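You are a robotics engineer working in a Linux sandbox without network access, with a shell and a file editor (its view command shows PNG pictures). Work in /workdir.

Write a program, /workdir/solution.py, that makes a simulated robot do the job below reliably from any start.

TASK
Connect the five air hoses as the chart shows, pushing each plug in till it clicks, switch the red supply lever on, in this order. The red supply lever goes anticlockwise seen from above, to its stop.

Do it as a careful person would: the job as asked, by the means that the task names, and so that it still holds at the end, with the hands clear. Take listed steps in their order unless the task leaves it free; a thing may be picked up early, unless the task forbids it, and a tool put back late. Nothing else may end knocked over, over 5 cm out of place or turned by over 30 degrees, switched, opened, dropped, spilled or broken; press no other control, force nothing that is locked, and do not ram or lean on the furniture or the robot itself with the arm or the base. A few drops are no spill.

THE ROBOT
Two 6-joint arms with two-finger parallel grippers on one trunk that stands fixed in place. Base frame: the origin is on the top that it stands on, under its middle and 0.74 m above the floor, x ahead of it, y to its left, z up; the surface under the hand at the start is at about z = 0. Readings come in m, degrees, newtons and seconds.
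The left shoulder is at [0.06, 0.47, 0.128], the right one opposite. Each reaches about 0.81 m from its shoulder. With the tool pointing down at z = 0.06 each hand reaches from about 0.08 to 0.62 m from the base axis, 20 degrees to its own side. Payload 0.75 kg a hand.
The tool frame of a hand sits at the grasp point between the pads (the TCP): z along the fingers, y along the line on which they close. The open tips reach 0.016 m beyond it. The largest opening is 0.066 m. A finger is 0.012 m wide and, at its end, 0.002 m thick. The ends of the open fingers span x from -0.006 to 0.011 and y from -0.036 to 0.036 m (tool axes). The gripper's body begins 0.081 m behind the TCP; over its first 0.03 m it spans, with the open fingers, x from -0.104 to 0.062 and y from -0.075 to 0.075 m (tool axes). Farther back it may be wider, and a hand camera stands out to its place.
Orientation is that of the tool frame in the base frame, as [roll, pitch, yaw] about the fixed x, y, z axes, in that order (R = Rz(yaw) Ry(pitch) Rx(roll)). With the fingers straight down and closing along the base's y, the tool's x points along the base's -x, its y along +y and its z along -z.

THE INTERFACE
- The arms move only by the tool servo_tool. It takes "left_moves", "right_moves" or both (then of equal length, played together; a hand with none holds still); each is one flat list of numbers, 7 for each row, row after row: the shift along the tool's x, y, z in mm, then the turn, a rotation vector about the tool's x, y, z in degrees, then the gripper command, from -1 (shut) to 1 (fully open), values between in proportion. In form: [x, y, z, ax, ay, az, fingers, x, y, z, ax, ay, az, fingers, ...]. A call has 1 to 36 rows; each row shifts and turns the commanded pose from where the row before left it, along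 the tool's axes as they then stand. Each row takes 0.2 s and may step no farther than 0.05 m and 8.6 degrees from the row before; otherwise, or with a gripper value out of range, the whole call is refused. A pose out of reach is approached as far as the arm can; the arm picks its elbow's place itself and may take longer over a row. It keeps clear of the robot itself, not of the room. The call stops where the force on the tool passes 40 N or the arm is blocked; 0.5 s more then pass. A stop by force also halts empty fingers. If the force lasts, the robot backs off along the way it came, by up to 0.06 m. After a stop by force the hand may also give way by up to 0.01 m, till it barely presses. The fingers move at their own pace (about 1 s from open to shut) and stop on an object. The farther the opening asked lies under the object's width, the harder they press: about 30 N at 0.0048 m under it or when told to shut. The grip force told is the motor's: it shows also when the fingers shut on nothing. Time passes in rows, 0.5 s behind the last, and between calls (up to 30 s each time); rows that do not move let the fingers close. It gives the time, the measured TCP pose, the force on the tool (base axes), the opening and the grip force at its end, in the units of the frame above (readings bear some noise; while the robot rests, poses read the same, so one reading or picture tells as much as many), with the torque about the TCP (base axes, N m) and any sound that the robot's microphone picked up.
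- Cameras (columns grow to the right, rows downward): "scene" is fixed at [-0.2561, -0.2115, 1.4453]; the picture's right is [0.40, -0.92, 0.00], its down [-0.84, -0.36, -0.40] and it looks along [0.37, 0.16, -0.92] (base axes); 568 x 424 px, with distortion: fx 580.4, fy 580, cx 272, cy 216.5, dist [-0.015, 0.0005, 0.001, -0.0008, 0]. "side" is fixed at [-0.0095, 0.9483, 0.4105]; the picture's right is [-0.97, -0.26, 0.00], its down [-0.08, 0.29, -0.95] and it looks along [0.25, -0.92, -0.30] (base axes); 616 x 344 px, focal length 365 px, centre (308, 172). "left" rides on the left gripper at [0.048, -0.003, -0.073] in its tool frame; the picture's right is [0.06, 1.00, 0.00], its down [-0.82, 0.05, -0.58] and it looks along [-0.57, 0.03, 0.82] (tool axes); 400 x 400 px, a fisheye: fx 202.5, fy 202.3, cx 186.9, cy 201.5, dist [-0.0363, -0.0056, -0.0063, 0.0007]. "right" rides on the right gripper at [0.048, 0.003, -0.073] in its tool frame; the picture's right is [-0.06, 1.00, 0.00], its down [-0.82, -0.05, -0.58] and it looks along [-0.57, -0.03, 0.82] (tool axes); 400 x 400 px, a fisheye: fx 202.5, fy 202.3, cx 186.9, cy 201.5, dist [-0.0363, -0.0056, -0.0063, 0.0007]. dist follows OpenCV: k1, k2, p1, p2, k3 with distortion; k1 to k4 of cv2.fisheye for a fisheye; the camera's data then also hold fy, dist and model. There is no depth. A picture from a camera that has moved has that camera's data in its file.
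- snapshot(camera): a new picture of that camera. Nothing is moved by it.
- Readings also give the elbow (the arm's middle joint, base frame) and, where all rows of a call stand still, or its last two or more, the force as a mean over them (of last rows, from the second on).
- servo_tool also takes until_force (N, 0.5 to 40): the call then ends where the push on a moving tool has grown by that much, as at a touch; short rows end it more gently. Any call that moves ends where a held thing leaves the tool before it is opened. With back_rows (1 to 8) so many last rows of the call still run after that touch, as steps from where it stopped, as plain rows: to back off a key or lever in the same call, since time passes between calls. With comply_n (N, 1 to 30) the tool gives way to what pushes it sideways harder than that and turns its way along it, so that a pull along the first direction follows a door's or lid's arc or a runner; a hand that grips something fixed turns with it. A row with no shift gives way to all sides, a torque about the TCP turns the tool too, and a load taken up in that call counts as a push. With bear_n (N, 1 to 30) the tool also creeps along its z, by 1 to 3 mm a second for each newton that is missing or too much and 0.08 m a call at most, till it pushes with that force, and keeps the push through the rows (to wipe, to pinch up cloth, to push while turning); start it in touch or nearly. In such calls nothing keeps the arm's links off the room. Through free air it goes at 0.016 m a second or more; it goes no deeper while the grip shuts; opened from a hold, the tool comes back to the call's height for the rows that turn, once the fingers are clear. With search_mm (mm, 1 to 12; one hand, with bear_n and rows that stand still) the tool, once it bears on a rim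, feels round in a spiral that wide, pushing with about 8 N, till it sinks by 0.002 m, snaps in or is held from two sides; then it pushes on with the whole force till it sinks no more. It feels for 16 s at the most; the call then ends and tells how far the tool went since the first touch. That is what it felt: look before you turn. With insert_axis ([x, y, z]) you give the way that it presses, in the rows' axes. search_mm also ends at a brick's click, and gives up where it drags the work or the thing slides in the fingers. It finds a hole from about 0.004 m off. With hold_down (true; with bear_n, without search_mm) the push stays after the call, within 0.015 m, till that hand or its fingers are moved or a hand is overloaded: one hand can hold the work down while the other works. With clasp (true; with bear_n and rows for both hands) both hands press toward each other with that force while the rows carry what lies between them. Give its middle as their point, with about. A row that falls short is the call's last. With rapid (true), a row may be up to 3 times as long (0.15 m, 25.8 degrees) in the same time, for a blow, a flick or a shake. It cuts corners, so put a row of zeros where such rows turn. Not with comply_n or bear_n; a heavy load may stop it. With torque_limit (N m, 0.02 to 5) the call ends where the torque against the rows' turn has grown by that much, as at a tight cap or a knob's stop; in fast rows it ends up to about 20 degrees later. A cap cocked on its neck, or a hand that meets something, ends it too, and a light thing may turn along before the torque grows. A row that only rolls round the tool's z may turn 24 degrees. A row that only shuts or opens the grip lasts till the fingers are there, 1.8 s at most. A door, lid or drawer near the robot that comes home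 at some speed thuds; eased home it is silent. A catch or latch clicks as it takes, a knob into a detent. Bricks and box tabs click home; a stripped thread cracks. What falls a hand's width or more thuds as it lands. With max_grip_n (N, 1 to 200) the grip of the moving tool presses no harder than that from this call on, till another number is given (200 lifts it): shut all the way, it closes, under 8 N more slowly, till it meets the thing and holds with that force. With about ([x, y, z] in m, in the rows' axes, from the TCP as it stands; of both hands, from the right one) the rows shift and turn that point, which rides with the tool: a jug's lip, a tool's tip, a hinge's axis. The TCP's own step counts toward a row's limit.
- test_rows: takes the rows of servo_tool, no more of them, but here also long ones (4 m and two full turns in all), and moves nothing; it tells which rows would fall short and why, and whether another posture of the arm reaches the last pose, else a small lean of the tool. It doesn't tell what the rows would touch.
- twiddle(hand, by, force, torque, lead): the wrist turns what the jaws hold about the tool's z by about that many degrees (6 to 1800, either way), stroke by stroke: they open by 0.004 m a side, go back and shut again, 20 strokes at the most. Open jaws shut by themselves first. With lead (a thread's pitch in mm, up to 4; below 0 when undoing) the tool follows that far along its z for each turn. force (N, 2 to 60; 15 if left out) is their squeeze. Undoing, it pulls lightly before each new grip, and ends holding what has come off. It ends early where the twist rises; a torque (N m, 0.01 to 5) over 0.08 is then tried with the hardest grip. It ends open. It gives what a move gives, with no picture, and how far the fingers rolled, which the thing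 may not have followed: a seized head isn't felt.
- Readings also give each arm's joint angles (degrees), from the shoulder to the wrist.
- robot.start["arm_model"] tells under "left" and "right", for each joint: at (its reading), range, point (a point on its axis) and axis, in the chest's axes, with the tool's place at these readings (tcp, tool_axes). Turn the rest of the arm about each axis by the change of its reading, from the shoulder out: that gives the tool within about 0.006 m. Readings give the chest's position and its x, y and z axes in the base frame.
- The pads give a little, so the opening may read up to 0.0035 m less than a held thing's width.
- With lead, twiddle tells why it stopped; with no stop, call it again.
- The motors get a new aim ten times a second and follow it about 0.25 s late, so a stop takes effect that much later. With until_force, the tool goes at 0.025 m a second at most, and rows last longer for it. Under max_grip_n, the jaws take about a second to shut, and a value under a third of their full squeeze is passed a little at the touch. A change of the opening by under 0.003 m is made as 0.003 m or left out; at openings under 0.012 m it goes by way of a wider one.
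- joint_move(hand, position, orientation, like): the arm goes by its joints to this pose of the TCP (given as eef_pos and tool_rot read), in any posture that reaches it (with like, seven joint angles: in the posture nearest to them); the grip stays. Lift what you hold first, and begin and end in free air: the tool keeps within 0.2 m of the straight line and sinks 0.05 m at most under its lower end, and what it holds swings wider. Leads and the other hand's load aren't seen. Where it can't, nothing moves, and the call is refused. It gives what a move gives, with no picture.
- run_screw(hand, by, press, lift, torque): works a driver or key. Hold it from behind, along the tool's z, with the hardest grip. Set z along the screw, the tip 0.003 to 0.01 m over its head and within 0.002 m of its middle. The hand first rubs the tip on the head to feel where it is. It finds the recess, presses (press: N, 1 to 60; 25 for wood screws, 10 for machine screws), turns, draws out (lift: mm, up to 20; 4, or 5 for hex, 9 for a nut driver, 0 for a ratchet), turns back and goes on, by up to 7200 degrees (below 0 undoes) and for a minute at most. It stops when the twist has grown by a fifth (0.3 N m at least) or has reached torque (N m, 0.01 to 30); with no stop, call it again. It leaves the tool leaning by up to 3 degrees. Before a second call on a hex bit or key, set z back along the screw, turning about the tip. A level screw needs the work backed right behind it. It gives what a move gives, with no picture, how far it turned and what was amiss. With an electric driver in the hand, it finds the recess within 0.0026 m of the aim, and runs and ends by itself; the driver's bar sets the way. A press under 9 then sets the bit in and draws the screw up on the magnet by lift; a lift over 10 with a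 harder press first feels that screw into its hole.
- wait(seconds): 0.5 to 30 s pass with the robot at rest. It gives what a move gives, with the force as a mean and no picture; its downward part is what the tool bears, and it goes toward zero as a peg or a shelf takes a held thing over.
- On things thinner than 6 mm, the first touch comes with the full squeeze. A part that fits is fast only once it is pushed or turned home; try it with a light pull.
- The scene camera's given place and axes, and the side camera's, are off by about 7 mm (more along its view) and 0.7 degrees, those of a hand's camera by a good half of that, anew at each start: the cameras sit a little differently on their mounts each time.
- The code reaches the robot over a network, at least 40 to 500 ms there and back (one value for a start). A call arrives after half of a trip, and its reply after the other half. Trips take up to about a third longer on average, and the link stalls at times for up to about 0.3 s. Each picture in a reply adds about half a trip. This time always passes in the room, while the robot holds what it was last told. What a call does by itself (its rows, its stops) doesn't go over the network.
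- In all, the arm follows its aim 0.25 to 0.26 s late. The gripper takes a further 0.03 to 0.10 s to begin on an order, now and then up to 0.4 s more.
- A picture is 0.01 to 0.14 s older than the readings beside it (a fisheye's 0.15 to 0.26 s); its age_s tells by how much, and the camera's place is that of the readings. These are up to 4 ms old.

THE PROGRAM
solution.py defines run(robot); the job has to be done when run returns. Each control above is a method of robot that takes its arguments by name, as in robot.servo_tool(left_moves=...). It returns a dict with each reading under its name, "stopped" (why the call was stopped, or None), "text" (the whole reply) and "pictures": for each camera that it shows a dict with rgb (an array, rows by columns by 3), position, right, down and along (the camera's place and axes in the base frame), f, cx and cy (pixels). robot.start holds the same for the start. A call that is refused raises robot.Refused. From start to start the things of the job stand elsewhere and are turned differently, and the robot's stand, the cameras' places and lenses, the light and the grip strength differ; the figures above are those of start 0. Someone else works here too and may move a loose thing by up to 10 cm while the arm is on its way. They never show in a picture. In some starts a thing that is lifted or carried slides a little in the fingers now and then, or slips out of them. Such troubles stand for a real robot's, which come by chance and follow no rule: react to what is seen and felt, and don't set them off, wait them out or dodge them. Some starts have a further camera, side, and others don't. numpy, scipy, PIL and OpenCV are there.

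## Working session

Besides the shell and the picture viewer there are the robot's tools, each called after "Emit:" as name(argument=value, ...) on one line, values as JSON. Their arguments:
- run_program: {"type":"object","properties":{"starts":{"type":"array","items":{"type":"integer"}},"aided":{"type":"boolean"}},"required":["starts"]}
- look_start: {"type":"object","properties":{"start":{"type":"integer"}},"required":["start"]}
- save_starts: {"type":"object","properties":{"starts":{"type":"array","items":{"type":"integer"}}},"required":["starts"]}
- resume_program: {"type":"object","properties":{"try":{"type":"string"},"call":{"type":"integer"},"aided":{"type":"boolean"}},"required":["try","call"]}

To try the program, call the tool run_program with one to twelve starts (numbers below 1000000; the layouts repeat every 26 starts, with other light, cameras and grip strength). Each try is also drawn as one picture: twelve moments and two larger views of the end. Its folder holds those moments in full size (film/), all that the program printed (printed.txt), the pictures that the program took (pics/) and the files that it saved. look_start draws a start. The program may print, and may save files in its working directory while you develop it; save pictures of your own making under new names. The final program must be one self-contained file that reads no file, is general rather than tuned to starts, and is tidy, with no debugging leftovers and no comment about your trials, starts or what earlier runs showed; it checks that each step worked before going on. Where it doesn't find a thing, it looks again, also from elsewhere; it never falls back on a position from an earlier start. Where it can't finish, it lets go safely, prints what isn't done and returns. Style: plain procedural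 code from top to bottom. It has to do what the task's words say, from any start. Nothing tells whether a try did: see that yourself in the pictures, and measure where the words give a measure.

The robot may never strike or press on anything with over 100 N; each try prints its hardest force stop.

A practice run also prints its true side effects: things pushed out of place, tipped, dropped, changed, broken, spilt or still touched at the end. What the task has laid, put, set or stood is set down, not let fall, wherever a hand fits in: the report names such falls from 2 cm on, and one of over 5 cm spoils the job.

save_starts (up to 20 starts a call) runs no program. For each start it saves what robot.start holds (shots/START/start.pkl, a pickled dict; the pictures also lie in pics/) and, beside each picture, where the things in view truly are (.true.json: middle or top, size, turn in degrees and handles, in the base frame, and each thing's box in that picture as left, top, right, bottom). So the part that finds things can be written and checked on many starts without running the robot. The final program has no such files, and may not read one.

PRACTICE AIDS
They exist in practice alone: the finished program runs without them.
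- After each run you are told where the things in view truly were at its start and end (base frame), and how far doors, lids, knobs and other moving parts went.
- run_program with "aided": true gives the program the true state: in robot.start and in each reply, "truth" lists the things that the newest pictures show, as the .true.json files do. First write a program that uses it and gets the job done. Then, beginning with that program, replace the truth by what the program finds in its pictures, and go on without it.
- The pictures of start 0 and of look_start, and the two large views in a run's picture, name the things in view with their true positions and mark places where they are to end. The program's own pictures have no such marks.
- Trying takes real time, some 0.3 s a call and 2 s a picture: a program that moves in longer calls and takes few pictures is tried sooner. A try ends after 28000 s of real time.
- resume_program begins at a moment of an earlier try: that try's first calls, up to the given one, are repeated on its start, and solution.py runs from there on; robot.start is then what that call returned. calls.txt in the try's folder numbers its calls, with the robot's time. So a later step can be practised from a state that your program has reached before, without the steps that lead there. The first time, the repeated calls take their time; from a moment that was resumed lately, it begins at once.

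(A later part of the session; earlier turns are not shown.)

```bash
cd /workdir && cat src/10_head.py src/20_vision.py
```

```text
"""Connect five air hoses as the chart shows, then switch the supply lever on.

Each hand first calibrates its joints and its camera on the ports, the plugs and its own
fingertips. Then, plug by plug: look, pick the plug from above, bring its stem onto the port's
axis by the hand camera, and push straight until it clicks. The lever comes last.
Lengths are in metres and angles in degrees; poses are true ones in the base frame.
"""
from itertools import combinations, permutations, product
from types import SimpleNamespace as Record

import cv2
import numpy as np
from scipy.optimize import least_squares, minimize
from scipy.spatial.transform import Rotation

HANDS = ('left', 'right')
SIDE = {'left': 1, 'right': -1}

# Hue and saturation of the coloured hoses against the grey bench.
TINTS = {'green': (135, 0.53), 'blue': (218, 0.68), 'yellow': (45, 0.75), 'red': (1, 0.69)}
COLOURS = ('green', 'blue', 'yellow', 'red', 'black')

# The rail, measured from the point under the lever's pivot: x away from the robot, y to its left.
PORT_NAMES = ('START 2', 'START 1', 'SUPPLY P1', 'SUPPLY P2', 'MAIN 14', 'MAIN 1', 'MAIN 4', 'MAIN 2',
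              'CYLINDER A', 'CYLINDER B')
PORT_X, PORT_Z = -0.052, 0.045
PORT_Y = (0.1400, 0.0950, 0.0255, -0.0240, -0.0945, -0.1405, -0.1865, -0.2325, -0.3060, -0.4205)
PORT_DEPTH = 0.0156
MAIN_VALVE = ((-0.042, -0.256, 0.016), (0.018, -0.072, 0.074))
RAIL_BOXES = (((-0.047, -0.545, 0.0), (0.030, 0.230, 0.015)),
              ((-0.042, -0.490, 0.0), (0.020, 0.165, 0.075)),
              ((-0.052, -0.431, 0.035), (-0.040, 0.150, 0.055)),
              ((-0.010, -0.046, 0.070), (0.010, 0.010, 0.099)),
              ((-0.020, 0.103, 0.070), (0.010, 0.133, 0.085)))
LEVER_Z, LEVER_LENGTH = 0.091, 0.044
CHART_FOOT_X, CHART_SLOPE = 0.075, 58

# A plug, along its axis from the middle of its hexagonal body.
BODY_HALF, BODY_RADIUS, LYING_Z = 0.0125, 0.009, 0.008
STEM_TIP, STEM_RADIUS, COLLAR_END, COLLAR_RADIUS = 0.0281, 0.0029, -0.0205, 0.0043
HOSE_LENGTH, BEND_RADIUS = 0.31, 0.03

# The room, and the heights at which the hands move.
WALL_Y, LANE_X = -0.572, PORT_X - 0.20
TIP_GAP, CARRY_Z, HOVER_Z, CRUISE_Z = 0.002, 0.058, 0.075, 0.15
LOOKOUT_PITCH = -18
BENCH_CORNER, LITTER_STEP = np.array([-0.1, -0.7]), 0.003
UP = np.array([0.0, 0.0, 1.0])

# The hand, in the tool frame.
FULL_OPENING, FINGER_TIP_Z = 0.066, 0.016
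FINGER_CORNERS = np.array([[0.009, -0.033, 0.016], [0.009, 0.033, 0.016]])
FINGER_ENDS = np.array([[x, y, FINGER_TIP_Z] for x in (-0.004, 0.009) for y in (-0.0102, 0.0102)])
GRIP_X, UNSURE_ANGLES = 0.002, ((-1.5, -3.5), (1.5, 2.0))
JOINTS = [0, 1, 3, 4, 5, 6]
JOINT_STIFFNESS = np.array([70.0, 300.0, 330.0, 78.0, 130.0, 10.0])
UPPER_ARM, FOREARM, ELBOW_OFFSET, WRIST_TO_TCP = 0.306, 0.3, 11.2, 0.2
MAX_STRETCH, MAX_WRIST_TURN, MAX_WRIST_BEND = 0.578, 169, 121
HAND_CORE = np.array([[0, -0.04, -0.085], [0, 0.04, -0.085], [0.01, 0, -0.116], [0, 0, -0.017]])
BASE_CLEARANCE, STEADY_TORQUE = 0.152, 9.2


class Unfinished(Exception):
    """The job cannot be carried on."""


# ---------------------------------------------------------------- geometry

def unit(v):
    return v / np.linalg.norm(v, axis=-1, keepdims=True)


def wrapped(angle):
    return (angle + 180) % 360 - 180


def heading(yaw):
    return np.array([np.cos(np.radians(yaw)), np.sin(np.radians(yaw)), 0.0])


def bearing(v):
    return np.degrees(np.arctan2(v[1], v[0]))


def turn(vector):
    """Rotation matrix of a rotation vector given in radians."""
    return cv2.Rodrigues(np.asarray(vector, float))[0]


def turn_vector(matrix):
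    return Rotation.from_matrix(matrix).as_rotvec()


def attitude(yaw, lean=0.0, pitch=0.0):
    """Axes whose x has this heading, rolled about x by lean and raised by pitch."""
    yaw, lean, pitch = np.radians([yaw, lean, pitch])
    return turn([0, 0, yaw]) @ turn([lean, 0, 0]) @ turn([0, -pitch, 0])


def tool_axes(angles):
    """The tool pointing down, its camera looking along the heading."""
    return attitude(*angles) * [-1, 1, -1]


def tool_angles(axes, near):
    """The angles of a tool with these axes, the heading within half a turn of that of near."""
    yaw, lean, pitch = Rotation.from_matrix(axes * [-1, 1, -1]).as_euler('ZXY', degrees=True)
    return np.array([near[0] + wrapped(yaw - near[0]), lean, -pitch])


def from_rail(rail, points):
    return np.asarray(points) @ attitude(rail[2]).T + [rail[0], rail[1], 0]


def to_rail(rail, points):
    return (np.asarray(points) - [rail[0], rail[1], 0]) @ attitude(rail[2])


def port_place(rail, port):
    return from_rail(rail, [PORT_X, PORT_Y[port], PORT_Z])


def corners(box):
    return np.array([[box[i][0], box[j][1], box[k][2]] for i in (0, 1) for j in (0, 1) for k in (0, 1)])


def ring(x, radius, count=12, phase=0.0):
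    """Points of a circle round the x axis."""
    a = np.radians(phase) + np.arange(count) * 2 * np.pi / count
    return np.c_[np.full(count, x), radius * np.cos(a), radius * np.sin(a)]


# ---------------------------------------------------------------- cameras

def camera_axes(cam):
    return np.array([cam['right'], cam['down'], cam['along']])


def project(cam, points):
    local = (np.asarray(points, float) - cam['position']) @ camera_axes(cam).T
    x, y, z = local[..., 0], local[..., 1], local[..., 2]
    k, r = cam.get('dist', np.zeros(5)), np.hypot(x, y) + 1e-12
    if cam.get('model') == 'fisheye':
        t = np.arctan2(r, z)
        s = t * np.polyval([k[3], k[2], k[1], k[0], 1], t * t) / r
    else:
        t = r / np.maximum(z, 1e-3)
        s = t * np.polyval([k[4], k[1], k[0], 1], t * t) / r
    return np.stack([cam['f'] * x * s + cam['cx'], cam.get('fy', cam['f']) * y * s + cam['cy']], -1)


def pixels_per_metre(cam, point):
    return cam['f'] / np.linalg.norm(point - cam['position'])


def sample(cam, image, points):
    """The image's values where a grid of points is seen."""
    uv = project(cam, points).astype(np.float32)
    return cv2.remap(image, uv[..., 0], uv[..., 1], cv2.INTER_LINEAR)


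def outline(cam, points):
    """Convex outline of these points in the picture."""
    uv = project(cam, points)
    return uv[cv2.convexHull(uv.astype(np.float32), returnPoints=False)[:, 0]]


def outside(polygon, pixels):
    """How far the pixels lie outside a convex outline; negative inside."""
    along = unit(np.roll(polygon, -1, 0) - polygon + 1e-9)
    normals = np.c_[along[:, 1], -along[:, 0]]
    return (pixels @ normals.T - (polygon * normals).sum(1)).max(-1)


# ---------------------------------------------------------------- the arms

def forward(arm, q):
    """Place, axes and Jacobian of the tool at these joint angles (radians)."""
    axes, shift, joint_points, joint_axes = np.eye(3), np.zeros(3), [], []
    for axis, point, change in zip(arm.joint_axes, arm.joint_points, q - arm.model_q):
        joint_points.append(axes @ point + shift)
        joint_axes.append(axes @ axis)
        step = turn(axis * change)
        shift = axes @ (point - step @ point) + shift
        axes = axes @ step
    place = axes @ arm.model_place + shift
    jacobian = np.hstack([np.cross(joint_axes, place - np.array(joint_points)), joint_axes]).T
    return place, axes @ arm.model_axes, jacobian


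def inverse(arm, place, axes, q):
    for _ in range(12):
        at, now, jacobian = forward(arm, q)
        error = np.r_[place - at, turn_vector(axes @ now.T)]
        if np.abs(error).max() < 2e-5:
            break
        step = np.linalg.solve(jacobian.T @ jacobian + 1e-5 * np.eye(6), jacobian.T @ error)
        q = q + step / max(1.0, np.abs(step).max() / 0.5)
    return q


def elbow_rise(wrist):
    """How far the line from the shoulder to the elbow tilts from upright toward the wrist, in radians."""
    stretch = np.linalg.norm(wrist)
    folded = (UPPER_ARM ** 2 + stretch ** 2 - FOREARM ** 2) / (2 * UPPER_ARM * stretch)
    return np.arccos(wrist[2] / stretch) - np.arccos(min(folded, 1.0))


def cramped(arm, place, axes):
    """Whether the hand would come too near the arm's base, or the folded arm lean back against the wall."""
    wrist = place - WRIST_TO_TCP * axes[:, 2] - arm.shoulder
    outward, core = heading(bearing(wrist)), place + HAND_CORE @ axes.T - arm.shoulder
    upper_arm = (UPPER_ARM * np.sin(elbow_rise(wrist) - np.radians(ELBOW_OFFSET)) - 0.02) * outward[1]
    return (min(np.hypot(*wrist[:2]) + 0.015, np.hypot(core[:, 0], core[:, 1]).min()) < BASE_CLEARANCE
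            or arm.shoulder[1] + upper_arm - 0.025 * abs(outward[0]) < WALL_Y)


def reach_left(arm, place, angles):
    """How much farther the arm could stretch at this pose; below zero where it cannot get there."""
    axes = tool_axes(angles)
    wrist = place - WRIST_TO_TCP * axes[:, 2] - arm.shoulder
    azimuth, rise = bearing(wrist), elbow_rise(wrist)
    forearm = unit(wrist - UPPER_ARM * (np.sin(rise) * heading(azimuth) + np.cos(rise) * UP)) @ axes
    roll = angles[0] - azimuth + wrapped(bearing(forearm * [-1, -1, 1]) - angles[0] + azimuth)
    if (abs(roll) > MAX_WRIST_TURN or np.degrees(np.arccos(forearm[2])) > MAX_WRIST_BEND or abs(azimuth) > 140
            or cramped(arm, place, axes)):
        return -1.0
    return MAX_STRETCH - np.linalg.norm(wrist)


def within_reach(arm, place, angles):
    """The place, shifted toward the shoulder or away from it as far as the arm needs."""
    axes = tool_axes(angles)
    wrist = place - WRIST_TO_TCP * axes[:, 2] - arm.shoulder
    outward = heading(bearing(wrist))
    place = place + min(np.sqrt((MAX_STRETCH - 0.005) ** 2 - wrist[2] ** 2) - np.hypot(*wrist[:2]), 0) * outward
    shifted = (place + shift * outward for shift in np.arange(0, 0.25, 0.005))
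    return next((at for at in shifted if not cramped(arm, at, axes)), place)


def read_pose(reply, hand):
    axes = Rotation.from_euler('xyz', reply[hand + '_tool_rot'], degrees=True).as_matrix()
    return np.array(reply[hand + '_eef_pos']), axes


def take_readings(job, reply):
    job.reply = reply
    for arm in job.arms.values():
        rough = np.radians(reply[arm.hand + '_joint angles'])[JOINTS]
        arm.q = inverse(arm, *read_pose(reply, arm.hand), rough)
        arm.force = np.array(reply[arm.hand + '_ft_force'])
        arm.width = reply[arm.hand + '_gripper_width']


def make_arm(start, hand):
    """errors: joint offsets, then the camera's shift and turn on its mount."""
    model, chest, cam = start['arm_model'][hand], np.array(start['chest position']), start['pictures'][hand]
    place, axes = read_pose(start, hand)
    model_axes = Rotation.from_matrix(np.array(model['tool_axes']).T).as_matrix()
    mount_axes = Rotation.from_matrix(camera_axes(cam) @ axes).as_matrix()
    return Record(hand=hand, side=SIDE[hand], model_q=np.radians(model['at'])[JOINTS],
                  joint_axes=unit(np.array(model['axis'])[JOINTS]),
                  joint_points=np.array(model['point'])[JOINTS] + chest,
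                  shoulder=np.array(model['point'][1]) + chest,
                  model_place=np.array(model['tcp']) + chest, model_axes=model_axes,
                  mount_place=axes.T @ (cam['position'] - place), mount_axes=mount_axes,
                  errors=np.zeros(12), command=(place, axes), place=place, angles=np.zeros(3),
                  opening=FULL_OPENING, fingers=None, corner_pixels=None, adrift=False)


def tool_pose(arm):
    """Where the tool truly is, by the last readings."""
    return forward(arm, arm.q + arm.errors[:6])[:2]


def placed_camera(arm, cam, place, axes, errors):
    """The hand's camera as it truly stands on a tool with this pose."""
    right, down, along = turn(errors[9:]) @ arm.mount_axes @ axes.T
    position = place + axes @ (arm.mount_place + errors[6:9] @ arm.mount_axes)
    return dict(cam, position=position, right=right, down=down, along=along, tool=(place, axes))


def true_camera(arm, cam, errors=None):
    errors = arm.errors if errors is None else errors
    return placed_camera(arm, cam, *forward(arm, cam['q'] + errors[:6])[:2], errors)


def snapshot(job, arm):
    cam = dict(job.robot.snapshot(camera=arm.hand)['pictures'][arm.hand], hand=arm.hand)
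    axes = Rotation.from_matrix(camera_axes(cam).T @ arm.mount_axes).as_matrix()
    cam['q'] = inverse(arm, cam['position'] - axes @ arm.mount_place, axes, arm.q)
    cam['image'] = balanced(cam['rgb'])
    cam['soft'] = cv2.GaussianBlur(np.sqrt(cam['image']), (0, 0), 0.8)
    return true_camera(arm, cam)


def play(job, arm, poses, **options):
    """Run the hand through these commanded poses, one row each. Tells whether it got through."""
    grip = float(np.clip(2 * arm.opening / FULL_OPENING - 1, -1, 1))
    for first in range(0, len(poses), 36):
        rows = []
        for place, axes in poses[first:first + 36]:
            rows += [*(arm.command[1].T @ (place - arm.command[0]) * 1000),
                     *np.degrees(turn_vector(arm.command[1].T @ axes)), grip]
            arm.command = (place, axes)
        rows = [round(float(value), 4) for value in rows]
        take_readings(job, job.robot.servo_tool(**{arm.hand + '_moves': rows}, **options))
        job.heard += str(job.reply.get('heard', ''))
        if job.reply['stopped'] or 'out of reach' in job.reply['text']:
            print('   STOPPED', arm.hand, job.reply['time'], (job.reply['stopped'] or 'short ' + job.reply['text'].split('can: ')[1])[:100])  #dev
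            arm.command, arm.adrift = read_pose(job.reply, arm.hand), True
            arm.place, arm.angles = tool_pose(arm)[0], tool_angles(tool_pose(arm)[1], arm.angles)
            return False
    return True


def steps_between(start, end, step, degrees=8.0):
    """Commanded poses from one (excluded) to another, none farther than a row may go."""
    vector = turn_vector(end[1] @ start[1].T)
    count = int(np.ceil(max(np.linalg.norm(end[0] - start[0]) / step,
                            np.degrees(np.linalg.norm(vector)) / degrees, 1e-6)))
    return [(start[0] + (end[0] - start[0]) * t, turn(vector * t) @ start[1])
            for t in np.arange(1, count + 1) / count]


def move(job, arm, *legs, rest=0, **options):
    """Take the tool along legs of (place, angles, metres a row), then keep still for rest rows."""
    poses, q = [arm.command], arm.q + arm.errors[:6]
    for place, angles, step in legs:
        place, angles = np.array(place, float), np.array(angles, float)
        count = int(np.ceil(max(np.linalg.norm(place - arm.place) / step,
                                np.linalg.norm(angles - arm.angles) / 7.5, 1e-6)))
        for t in np.arange(1, count + 1) / count:
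            at, axes = arm.place + (place - arm.place) * t, tool_axes(arm.angles + (angles - arm.angles) * t)
            q = inverse(arm, at, axes, q)
            true, read = forward(arm, q), forward(arm, q - arm.errors[:6])
            poses += steps_between(poses[-1], (at + read[0] - true[0], read[1] @ true[1].T @ axes), 0.049, 8.5)
        arm.place, arm.angles = place, angles
    return play(job, arm, poses[1:] + poses[-1:] * rest, **options)
< truncated lines 340-509 >
...ug_edges(cam, place, axes):
    """Points on the edges of a plug that the camera sees, their normals in the picture, and which edge has which."""
    eye = (cam['position'] - place) @ axes
    rear, front = ring(-BODY_HALF, BODY_RADIUS, 6), ring(BODY_HALF, BODY_RADIUS, 6)
    facing = ring(0, 1, 6, 30) @ eye > 0.866 * BODY_RADIUS
    lines = [(rear[i], front[i]) for i in range(6) if facing[i] or facing[i - 1]]
    lines += [(front[i], front[(i + 1) % 6]) for i in range(6) if facing[i]]
    lines += [(rear[i], rear[(i + 1) % 6]) for i in range(6) if facing[i] or eye[0] < -BODY_HALF]
    on_body = len(lines)

    def rim(x, radius, angle):
        return ring(x, radius, 1, bearing(eye[1:]) + angle)[0]

    lines += [(rim(-BODY_HALF, 0.0045, a), rim(COLLAR_END, 0.004, a)) for a in (-95, 95)]
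    lines += [(rim(-BODY_HALF, 0.0045, a), rim(-BODY_HALF, 0.0045, a + 45)) for a in (-45, 0)]
    lines += [(rim(COLLAR_END, 0.0027, -40), rim(COLLAR_END, 0.0027, 40))]
    on_collar = len(lines)
    lines += [(rim(BODY_HALF, STEM_RADIUS, a), rim(STEM_TIP - 0.001, STEM_RADIUS, a)) for a in (-90, 90)]
    lines += [(rim(STEM_TIP, 0.0026, -35), rim(STEM_TIP, 0.0026, 35))]
    counts = [int(np.linalg.norm(b - a) / 0.0015) + 2 for a, b in lines]
    points = np.vstack([a + (b - a) * np.linspace(0.12, 0.88, count)[:, None] for (a, b), count in zip(lines, counts)])
    ways, edge = np.repeat([unit(b - a) for a, b in lines], counts, 0), np.repeat(range(len(lines)), counts)
    pixels = project(cam, place + points @ axes.T)
    collar = np.vstack([ring(-BODY_HALF, COLLAR_RADIUS), ring(COLLAR_END, COLLAR_RADIUS), ring(-0.03, 0.002)])
    clear_of_collar, clear_of_body = (outside(outline(cam, place + solid @ axes.T), pixels) > 1.5
                                      for solid in (collar, np.vstack([rear, front])))
    shown = np.where(edge < on_body, clear_of_collar, (edge < on_collar) | clear_of_body)
    if 'free' in cam:
        shown &= sample(cam, cam['free'], place + points[None] @ axes.T)[0] > 0.5
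    along = unit(project(cam, place + (points + 0.001 * ways) @ axes.T) - pixels)
    return points[shown], along[shown, ::-1] * [1, -1], (edge[shown] == np.unique(edge[shown])[:, None]) * 1.0


def edge_score(image, pixels, normals, members, reach):
    """How well edges of the picture run through these pixels, for each set of them."""
    first, second = (cv2.remap(image, (pixels + side * reach * normals).astype(np.float32), None, cv2.INTER_LINEAR)
                     for side in (-1, 1))
    counts = members.sum(1)
    contrast = np.linalg.norm(members @ (first - second), axis=-1) / counts
    return np.sqrt(contrast + 0.02) @ np.sqrt(counts) / np.sqrt(counts).sum()


def fit_plug(cam, pose_of, trials, shifts, steps, penalty):
    """Fit a plug's edges to a picture: (score, numbers). The first three numbers are the plug's place.

    Every trial is tried at all shifts; the best few are then refined by multiples of steps.
    """
    def edges_at(numbers):
        points, normals, members = plug_edges(cam, *pose_of(numbers))

        def score(trial, moved, reach):
            place, axes = pose_of(trial)
            pixels = project(cam, place + points @ axes.T + moved[:, None])
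            return edge_score(cam['soft'], pixels, normals, members, reach) - penalty(trial)

        return score if len(points) > 20 else lambda trial, moved, reach: np.zeros(len(moved))

    starts, fits = [], []
    for trial in trials:
        scores = edges_at(trial)(trial, shifts, 1.5)
        starts.append((scores.max(), np.r_[trial[:3] + shifts[scores.argmax()], trial[3:]]))
    for _, start in sorted(starts, key=lambda pair: -pair[0])[:3]:
        score, count = edges_at(start), len(steps)
        result = minimize(lambda by: -score(start + by @ steps, np.zeros((1, 3)), 1.0)[0], np.zeros(count),
                          method='Nelder-Mead', options=dict(initial_simplex=np.vstack([np.zeros(count), np.eye(count)]),
                                                             xatol=0.1, fatol=2e-4, maxfev=70 * count))
        fits.append((-result.fun, start + result.x @ steps))
    return max(fits, key=lambda pair: pair[0])


def arcs(lengths, bends):
    """Points on arcs that leave the origin along x: a row for each bend (radians a metre)."""
    length, bend = np.meshgrid(lengths, bends)
    return np.stack([length * np.sinc(bend * length / np.pi), bend * length ** 2 / 2, 0 * length], -1)


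def hose_evidence(cam, seen, place, yaw):
    """How clearly a hose leaves a lying plug backward, straight or bent."""
    local = arcs(np.arange(0.005, 0.035, 0.002), np.arange(-30.0, 30.1, 2.5)) - [COLLAR_END, 0, 0.002]
    return max(sample(cam, seen, place + (local + [0, side, 0]) @ attitude(yaw + 180).T).mean(1).max()
               for side in (-0.002, 0, 0.002))


def trace_hose(cam, plug):
    """Follow the hose back from a lying plug as far as it is seen: records of length, place and heading."""
    bends, sides = np.arange(-45.0, 45.1, 2.5), np.arange(-0.002, 0.0021, 0.001)
    ahead = arcs(np.arange(0.002, 0.031, 0.002), bends) + np.outer(sides, [0, 1, 0])[:, None, None]
    place, yaw, trace = plug.place + COLLAR_END * heading(plug.yaw) - 0.003 * UP, plug.yaw + 180, []
    for length in np.arange(0.01, 0.21, 0.01):
        points = place + ahead @ attitude(yaw).T
        cover = np.array([sample(cam, cam['maps'][plug.colour], layer).mean(1) for layer in points])
        side, bend = np.unravel_index((cover - np.abs(bends) / 600 - np.abs(sides)[:, None] * 20).argmax(), cover.shape)
        if cover[side, bend] < 0.35:
            break
        stretch = points[side, bend, None, :5]
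        place, yaw = stretch[0, -1], yaw + np.degrees(bends[bend] * 0.01)
        under = [colour for colour in COLOURS if colour != plug.colour and (
            sample(cam, cam['maps'][colour], stretch) - sample(cam, cam['maps'][plug.colour], stretch)).max() > 0.5]
        trace.append(Record(colour=plug.colour, length=length, place=place, yaw=yaw + 180, cam=cam, under=under))
    return trace


def find_plugs(job, cam, colours=COLOURS):
    """The plugs that lie on the bench in a hand camera's picture, taken with open fingers."""
    step, height = 0.0015, cam['position'][2]
    cam['free'] = free_view(job, cam)
    cam['maps'] = {colour: seen * cam['free'] for colour, seen in colour_maps(cam['image'], 0.024 * cam['f'] / height).items()}
    cam['things'] = np.minimum(sum(cam['maps'].values()), 1)
    span = (-min(1.4 * height, 0.5), min(1.4 * height, 0.5))
    grid = plane_grid([*cam['position'][:2], LYING_Z], [1, 0, 0], [0, 1, 0], span, span, step)
    on_bench = (to_rail(job.rail, grid)[..., 0] < 0.04) & (np.abs(grid[..., 1]) < 0.62) & (grid[..., 0] > -0.085)
    disc = cv2.getStructuringElement(cv2.MORPH_ELLIPSE, (11, 11)).astype(np.float32)
    plugs, every = [], sample(cam, cam['things'], grid)
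    for colour in colours:
        seen = cam['maps'][colour]
        plan = (sample(cam, seen, grid) * on_bench).astype(np.float32)
        plan = np.maximum(plan, np.minimum(cv2.dilate(plan, disc[2:-2, 2:-2]), 0.5 * every))
        for spot in peaks(cv2.filter2D(plan, -1, disc / disc.sum()), 0.55, 0.02 / step):
            plug = examine_plug(cam, seen, colour, grid[spot])
            if plug and all(np.linalg.norm(plug.place - other.place) > 0.012 for other in plugs):
                plug.clutter, plug.hose = clutter_round(cam, plug), trace_hose(cam, plug)
                plugs.append(plug)
    return plugs


def darker_than_bench(cam, place, yaw):
    """How many times lighter it is just outside a plug's outline than in it, nearly all round. Shadows fade instead."""
    body = np.vstack([ring(x, BODY_RADIUS, 6) for x in (-BODY_HALF, BODY_HALF)])
    border = outline(cam, place + body @ attitude(yaw).T)
    reach = max(1.5, 0.0015 * pixels_per_metre(cam, place))
    pixels = np.round(border.mean(0)).astype(int) + np.mgrid[-40:41, -40:41].reshape(2, -1).T
    pixels = pixels[((pixels >= 0) & (pixels < cam['free'].shape[::-1])).all(1)]
    gap, value = outside(border, pixels), cam['image'][pixels[:, 1], pixels[:, 0]].max(1)
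    halo = (gap > reach) & (gap < 2 * reach)
    return np.percentile(value[halo], 25) / (np.percentile(value[gap < 0], 40) + 0.01)


def examine_plug(cam, seen, colour, spot):
    """The plug at a blob of its colour, or None where the blob is something else."""
    box = plane_grid(np.zeros(3), [1, 0, 0], [0, 1, 0], (-0.011, 0.0115), (-0.007, 0.0075), 0.002)
    yaws = sorted(range(0, 360, 10), key=lambda yaw: -sample(cam, seen, spot + box @ attitude(yaw).T).mean()
                  - 0.3 * hose_evidence(cam, seen, spot, yaw))
    shifts = plane_grid(np.zeros(3), [1, 0, 0], [0, 1, 0], (-0.0078, 0.008), (-0.0078, 0.008), 0.0013).reshape(-1, 3)
    score, numbers = fit_plug(cam, lambda n: (n[:3], attitude(n[3])), [np.r_[spot, yaw] for yaw in yaws[:10]],
                              shifts, np.diag([0.0007, 0.0007, 0, 4.0])[[0, 1, 3]], lambda n: 0)
    place, yaw = numbers[:3], numbers[3]
    behind, before = hose_evidence(cam, seen, place, yaw), hose_evidence(cam, seen, place, yaw + 180)
    body = place + box @ attitude(yaw).T
    visible, filled = sample(cam, cam['free'], place + 1.3 * box @ attitude(yaw).T).mean(), sample(cam, seen, body).mean()
    covered = sample(cam, cam['things'], body).mean() - filled
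    if score < 0.33 or visible < 0.6 or filled < 0.25 or filled + 0.5 * covered < 0.5:
        return None
    if colour == 'black' and (filled < 0.7 or darker_than_bench(cam, place, yaw) < 1.28):
        return None
    return Record(colour=colour, place=place, yaw=wrapped(yaw + (180 if before > behind + 0.2 else 0)), close=None,
                  dark=2, score=score, filled=filled, behind=behind, before=before,  #dev
                  doubt=max(0.3 - abs(behind - before), 0) * 2.5 + max(0.85 - visible, 0) * 2 + max(0.6 - filled, 0) * 2,
                  pixel=project(cam, place), sharpness=pixels_per_metre(cam, place) * filled * visible ** 2,
                  plain=visible > 0.95 and filled > 0.8 and behind > before + 0.3)


NEAR_PLUG = plane_grid(np.zeros(3), [1, 0, 0], [0, 1, 0], (-0.03, 0.0305), (-0.04, 0.0405), 0.001)


def clutter_round(cam, plug):
    """What lies on NEAR_PLUG besides the plug itself: hoses count 1, other plugs 5."""
    x, y = NEAR_PLUG[..., 0], NEAR_PLUG[..., 1]
    grid = plug.place + NEAR_PLUG @ attitude(plug.yaw).T
    own = (np.abs(y) < BODY_RADIUS + 0.003) & (x < BODY_HALF + 0.004) | (np.abs(y) < 0.005)
    foreign = sample(cam, cam['things'] - cam['maps'][plug.colour], grid)
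    clutter = np.where(own, foreign, sample(cam, cam['things'], grid - [0, 0, 0.004]))
    solid = cv2.morphologyEx((clutter > 0.5).astype(np.uint8), cv2.MORPH_OPEN, np.ones((8, 8)))
    return clutter + 4 * solid


def finger_points(opening, side):
    """Points on one finger's hull, in the tool frame."""
    return np.array([[0.0025 + front * min(0.0065 + 0.31 * up, 0.024),
                      side * (opening / 2 + outer * min(0.002 + 0.36 * up, 0.017)), FINGER_TIP_Z - up]
                     for up in (0, 0.008, 0.016, 0.026, 0.038, 0.05, 0.075) for front in (-1, 1) for outer in (0, 1)])


def held_axes(numbers):
    """A held plug's axes in the tool frame. Its numbers: place, yaw, the tool's pitch that levels it, roll."""
    return (attitude(numbers[3], 0, -numbers[4]).T * [-1, 1, -1]).T @ attitude(0, numbers[5])


def see_held_plug(arm, cam, held):
    """Bring the plug's pose in the fingers up to date. Tells whether it is there, stem first.

    The picture shows the stem's tip well, but the plug's angles only roughly: small changes of these are ignored.
    """
    on_tool, last = placed_camera(arm, cam, np.zeros(3), np.eye(3), arm.errors), held.numbers
    sight = unit(last[:3] - on_tool['position'])
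    ways = np.eye(6)
    ways[0, :3], ways[2, :3] = np.cross([0, 1, 0], sight), sight
    shifts = np.array(list(product(np.arange(-12, 12.1, 0.8), (-1, -0.5, 0, 0.5, 1), (-3, 0, 3)))) @ ways[:3, :3] / 1000
    trials = [np.r_[last[0], 0, last[2], 0, last[4] + change, roll] for change in range(-18, 19, 6)
              for roll in ((0, -12, 12) if arm.width > 0.0157 else (30, -18, 18))]

    def surprise(n):
        return (((n[4] - last[4]) / 10) ** 2 + ((n[2] - last[2]) / 0.004) ** 2) / 100

    score, numbers = fit_plug(on_tool, lambda n: (n[:3], held_axes(n)), trials, shifts,
                              np.diag([0.0005, 0.0003, 0.0015, 1.0, 3.0, 5.0]) @ ways, surprise)
    place, axes = numbers[:3], held_axes(np.r_[numbers[:5], 0])
    body = plane_grid(np.zeros(3), [1, 0, 0], [0, 1, 0], (-0.002, 0.008), (-0.004, 0.0045), 0.002)
    hose = plane_grid(np.zeros(3), [0, 1, 0], [1, 0, 0], (-0.002, 0.0025), (-0.0275, -0.024), 0.001)
    on_body, on_hose = (has_colour(sample(on_tool, cam['image'], place + grid @ axes.T), held.colour, glint).mean()
                        for grid, glint in ((body, 0.95), (hose, 0.5)))
    held.note = 'score %.2f body %.2f hose %.2f' % (score, on_body, on_hose)  #dev
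    if score < 0.33 or on_body < 0.3 or on_hose < 0.2:
        return False
    tip = numbers[:3] + STEM_TIP * axes[:, 0]
    numbers[3:5] -= np.clip(numbers[3:5] - [0, last[4]], *UNSURE_ANGLES)
    held.numbers = np.r_[tip - STEM_TIP * held_axes(numbers)[:, 0], numbers[3:]]
    return True


def standing_out(job, cam, port):
    """How far the plug in this port stands out beyond its seat, or None where no such plug is there."""
    colour, axes = job.seated[port].colour, attitude(job.rail[2])
    seat = port_place(job.rail, port) + (PORT_DEPTH - STEM_TIP) * axes[:, 0]
    shifts = plane_grid(np.zeros(3), axes[:, 0], axes[:, 1], (-0.013, 0.0031), (-0.004, 0.0041), 0.0008).reshape(-1, 3)
    steps = np.diag([0.0005, 0.0005, 0, 2.0, 6.0])[[0, 1, 3, 4]]
    score, numbers = fit_plug(cam, lambda n: (n[:3], attitude(n[3], n[4])),
                              [np.r_[seat, job.rail[2], roll] for roll in range(0, 60, 12)], shifts, steps, lambda n: 0)
    body = plane_grid(np.zeros(3), [1, 0, 0], [0, 1, 0], (-0.007, 0.0075), (-0.004, 0.0045), 0.002)
    filled = has_colour(sample(cam, cam['image'], numbers[:3] + body @ axes.T), colour, 0.7).mean()
    standing_out.note = 'score %.2f filled %.2f side %.1f' % (score, filled, 1000 * (numbers[:3] - seat) @ axes[:, 1])  #dev
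    return (seat - numbers[:3]) @ axes[:, 0] if score > 0.3 and filled > 0.4 else None


def has_colour(pixels, colour, glint):
    """Which pixels have this colour. Black may glint up to that share of the bench's lightness."""
    hue, saturation, value = cv2.split(cv2.cvtColor(pixels, cv2.COLOR_RGB2HSV))
    if colour == 'black':
        return (value < glint) & (saturation * value < 0.13)
    return (np.abs(wrapped(hue - TINTS[colour][0])) < 24) & (saturation > 0.2)


def tip_in_tool(held):
    return held.numbers[:3] + STEM_TIP * held_axes(held.numbers)[:, 0]


def stem_tip(held):
    place, axes = tool_pose(held.arm)
    return place + axes @ tip_in_tool(held)
```

```bash
cd /workdir && sed -n 338,356p src/10_head.py; sed -n 1,152p src/20_vision.py
```

```text
        arm.place, arm.angles = place, angles
    return play(job, arm, poses[1:] + poses[-1:] * rest, **options)


def set_fingers(job, arm, opening):
    arm.opening = opening
    play(job, arm, [arm.command])


def regain_command(job, arm):
    """Rows are relative, and a stop leaves their origin unknown: in free air, set it anew."""
    place, axes = arm.command
    try:
        take_readings(job, job.robot.joint_move(
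            hand=arm.hand, position=place.tolist(), like=list(job.reply[arm.hand + '_joint angles']),
            orientation=Rotation.from_matrix(axes).as_euler('xyz', degrees=True).tolist()))
        arm.adrift = bool(job.reply['stopped'])
    except job.robot.Refused as refusal:
        print('The', arm.hand, 'arm could not be set anew:', refusal)


# ---------------------------------------------------------------- seeing

def balanced(rgb):
    """The picture divided by the colour of the grey bench, which fills most of it."""
    pixels = rgb[::3, ::3].reshape(-1, 3).astype(np.float32)
    top = pixels.max(1)
    grey = pixels[(top - pixels.min(1) < 0.22 * top) & (top > 0.55 * np.percentile(top, 88))]
    return rgb.astype(np.float32) / np.median(grey if len(grey) else pixels + 1, 0)


def colour_maps(image, reach):
    """For each hose colour, how much of every pixel has it. Black is told from what lies within reach px."""
    hue, saturation, value = cv2.split(cv2.cvtColor(cv2.GaussianBlur(image, (0, 0), 0.5), cv2.COLOR_RGB2HSV))
    strength = saturation * value / (value + 0.1)
    maps = {name: np.clip((strength / full - 0.15) / 0.7, 0, 1) * (np.abs(wrapped(hue - tint)) < 24)
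            * np.clip((value - 0.25) / 0.15, 0, 1) for name, (tint, full) in TINTS.items()}
    size = 2 * int(reach) + 1
    around = cv2.morphologyEx(cv2.GaussianBlur(np.minimum(value, 1.1), (0, 0), 1.5), cv2.MORPH_CLOSE,
                              cv2.getStructuringElement(cv2.MORPH_ELLIPSE, (size, size)))
    maps['black'] = (np.clip((0.68 - value / np.sqrt(np.maximum(around, 0.05))) / 0.26, 0, 1) * (around > 0.45)
                     * np.clip((0.4 - strength) / 0.12, 0, 1))
    return maps


def peaks(score, least, apart):
    """Places of the local maxima of a map, the highest first."""
    found, score = [], score.copy()
    while len(found) < 12:
        _, top, _, (column, row) = cv2.minMaxLoc(score)
        if top < least:
            break
        found.append((row, column))
        cv2.circle(score, (column, row), int(apart), -1.0, -1)
    return found


def plane_grid(origin, first, second, first_span, second_span, step):
    a, b = np.meshgrid(np.arange(*first_span, step), np.arange(*second_span, step), indexing='ij')
    return origin + a[..., None] * np.asarray(first) + b[..., None] * np.asarray(second)


def bench_grid(height, step):
    return plane_grid([*BENCH_CORNER, height], [1, 0, 0], [0, 1, 0], (0, 0.8), (0, 1.4), step)


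def find_main_valve(cam):
    """A rough rail pose (x, y, heading) from the big blue block, or None."""
    low, high = np.array(MAIN_VALVE)
    grid = bench_grid(high[2] - 0.012, 0.002)
    blue = (sample(cam, colour_maps(cam['image'], 3)['blue'], grid) > 0.5).astype(np.uint8)
    blue = cv2.morphologyEx(cv2.morphologyEx(blue, cv2.MORPH_OPEN, np.ones((5, 5))), cv2.MORPH_CLOSE, np.ones((9, 9)))
    count, labels, stats, _ = cv2.connectedComponentsWithStats(blue)
    if count < 2:
        return None
    points = grid[labels == 1 + stats[1:, 4].argmax()][:, :2]
    middle, sides, angle = cv2.minAreaRect(points.astype(np.float32))
    yaw = (angle + (90 if sides[0] > sides[1] else 0) + 90) % 180 - 90
    if not 0.85 < max(sides) / (high[1] - low[1]) < 1.35 or not 0.04 < min(sides) < 0.13:
        return None
    return np.r_[middle - (attitude(yaw) @ (low + high) / 2)[:2], yaw]


def read_chart(cam, rail):
    """Which two ports each colour joins on the chart, or None where the picture does not tell.

    The chart draws the ports as a row of dots, spaced like those on the rail, with a wire hanging from each.
    """
    step, axes = 0.00125, attitude(rail[2], 0, CHART_SLOPE)
    grid = plane_grid(from_rail(rail, [CHART_FOOT_X, 0, 0]), -axes[:, 0], -axes[:, 1], (-0.38, -0.04), (-0.2, 0.6), step)
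    sheet = sample(cam, cam['image'], grid)
    paper = cv2.blur(cv2.morphologyEx(cv2.blur(sheet, (3, 3)), cv2.MORPH_CLOSE, np.ones((15, 15))), (15, 15))
    inks = colour_maps(sheet / (paper + 0.01), 7)
    upright = np.tile(np.float32([-1.5] + [0] * 5 + [1] * 3 + [0] * 5 + [-1.5]), (11, 1)) / 33
    wires = np.array([cv2.dilate(cv2.filter2D(inks[colour], -1, upright), np.ones((3, 3))) for colour in COLOURS])
    wires[-1] = np.minimum(wires[-1], 0.4) - wires[:-1].max(0)
    any_wire, fits = np.sqrt(np.clip(wires.max(0), 0, 1)), []
    for scale, slant in product(np.arange(0.5, 0.72, 0.008), np.arange(-0.12, 0.121, 0.02)):
        dots = np.round(np.outer(PORT_Y[0] - np.array(PORT_Y), [slant, 1]) * scale / step).astype(int) + [40, 0]
        score = sum(any_wire[row:row + len(grid) - 80, column:column + 310] for row, column in dots)
        fits.append((score.max(), dots + np.unravel_index(score.argmax(), score.shape)))
    rows, columns = max(fits, key=lambda fit: fit[0])[1].T
    seen = wires[:, rows, columns]
    wiring = {colour: tuple(np.flatnonzero(seen.argmax(0) == i).tolist()) for i, colour in enumerate(COLOURS)}
    read_chart.note = (seen.max(0).min(), np.sort(seen, 0)[-2].max(), rows[0], columns[0], columns[-1] - columns[0], rows[-1] - rows[0])  #dev
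    return wiring if seen.max(0).min() > 0.08 and all(len(ports) == 2 for ports in wiring.values()) else None


def find_bores(cam, rail, around, sideways, upright):
    """Dark bores in blue collars on the ports' plane near a point: (place, pixel, score), best first."""
    step, edge = 0.0004, 16
    spans = [(-half - edge * step, half + (edge + 0.5) * step) for half in (upright, sideways)]
    grid = plane_grid(around, [0, 0, 1], heading(rail[2] + 90), *spans, step)
    face = sample(cam, cam['image'], grid)
    radius = (np.hypot(*np.mgrid[-edge:edge + 1, -edge:edge + 1]) * step).astype(np.float32)
    pattern, within = np.clip((radius - 0.0023) / 0.0014, 0, 1), (radius < 0.006).astype(np.float32)
    blueness = face[..., 2] - face[..., 0]
    score = sum(np.nan_to_num(cv2.matchTemplate(layer, pattern, cv2.TM_CCOEFF_NORMED, mask=within), 0, 0, 0, 0)
                for layer in (blueness, face[..., 2])) / 2
    collar = cv2.matchTemplate(blueness, pattern * within / (pattern * within).sum(), cv2.TM_CCORR)
    score = (score * (collar > 0.15)).astype(np.float32)
    found = []
    for row, column in peaks(score, 0.58, 0.012 / step):
        window = np.s_[max(row - 3, 0):row + 4, max(column - 3, 0):column + 4]
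        weight = np.maximum(score[window] - 0.85 * score[row, column], 0)[..., None]
        place = (grid[edge:-edge, edge:-edge][window] * weight).sum((0, 1)) / weight.sum()
        found.append((place, project(cam, place), score[row, column]))
    return found


def learn_fingers(arm, cams):
    """The open fingers are what stays dark in all pictures; their corners locate the camera."""
    light = np.percentile([cv2.GaussianBlur(cam['image'].max(2), (0, 0), 0.6) for cam in cams], 85, axis=0)
    light = light.astype(np.float32)
    arm.fingers = cv2.dilate((light < 0.6).astype(np.uint8), np.ones((5, 5))) > 0
    on_tool = placed_camera(arm, cams[0], np.zeros(3), np.eye(3), np.zeros(12))
    arm.corner_pixels = []
    for side, (u, v) in zip((-1, 1), project(on_tool, FINGER_CORNERS).astype(int)):
        patch = cv2.resize(light[v - 28:v + 28, u - 28:u + 28], None, fx=4, fy=4)
        dark = patch < (np.percentile(patch, 4) + np.percentile(patch, 70)) / 2
        labels = cv2.connectedComponents(cv2.morphologyEx(dark.astype(np.uint8), cv2.MORPH_OPEN, np.ones((3, 3))))[1]
        rows, columns = np.nonzero(labels == 1 + np.bincount(labels[-1], minlength=2)[1:].argmax())
        corner = (rows + 0.8 * side * columns).argmin()
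        arm.corner_pixels.append((np.array([columns[corner], rows[corner]]) + 0.5) / 4 - 0.5 + [u - 28, v - 28])


def free_view(job, cam):
    """Which pixels can show the open bench: not the fingers, the rail, seated plugs or the robot."""
    hidden = job.arms[cam['hand']].fingers.astype(np.uint8)
    hidden[:4] = hidden[:, :4] = hidden[:, -4:] = 1
    solids = [from_rail(job.rail, corners(((low[0], y, low[2]), (high[0], min(y + 0.05, high[1]), high[2]))))
              for low, high in RAIL_BOXES for y in np.arange(low[1], high[1], 0.05)]
    solids += [port_place(job.rail, port) + corners(((-0.032, -0.012, -0.01), (0, 0.012, 0.01))) @ attitude(job.rail[2]).T
               for port in job.seated]
    for (x, y), radius, top in robot_posts(job):
        solids.append(np.vstack([ring(z, radius)[:, [1, 2, 0]] for z in (0, top)]) + [x, y, 0])
    for solid in solids:
        if (unit(solid - cam['position']) @ cam['along']).min() > 0.1:
            cv2.fillConvexPoly(hidden, np.round(outline(cam, solid)).astype(np.int32), 1)
    return (hidden == 0).astype(np.float32)


def robot_posts(job):
    """The robot's own feet as upright cylinders: (middle, radius, top)."""
    posts = [((0.0, 0.0), 0.040, 0.035), ((0.0, 0.0), 0.028, 0.09), ((-0.015, 0.0), 0.02, 0.3)]
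    for arm in job.arms.values():
        posts += [(arm.shoulder[:2], 0.100, 0.012), (arm.shoulder[:2], 0.065, 0.16),
                  (arm.shoulder[:2] - [0.08, 0], 0.065, 0.09)]
    return posts
```

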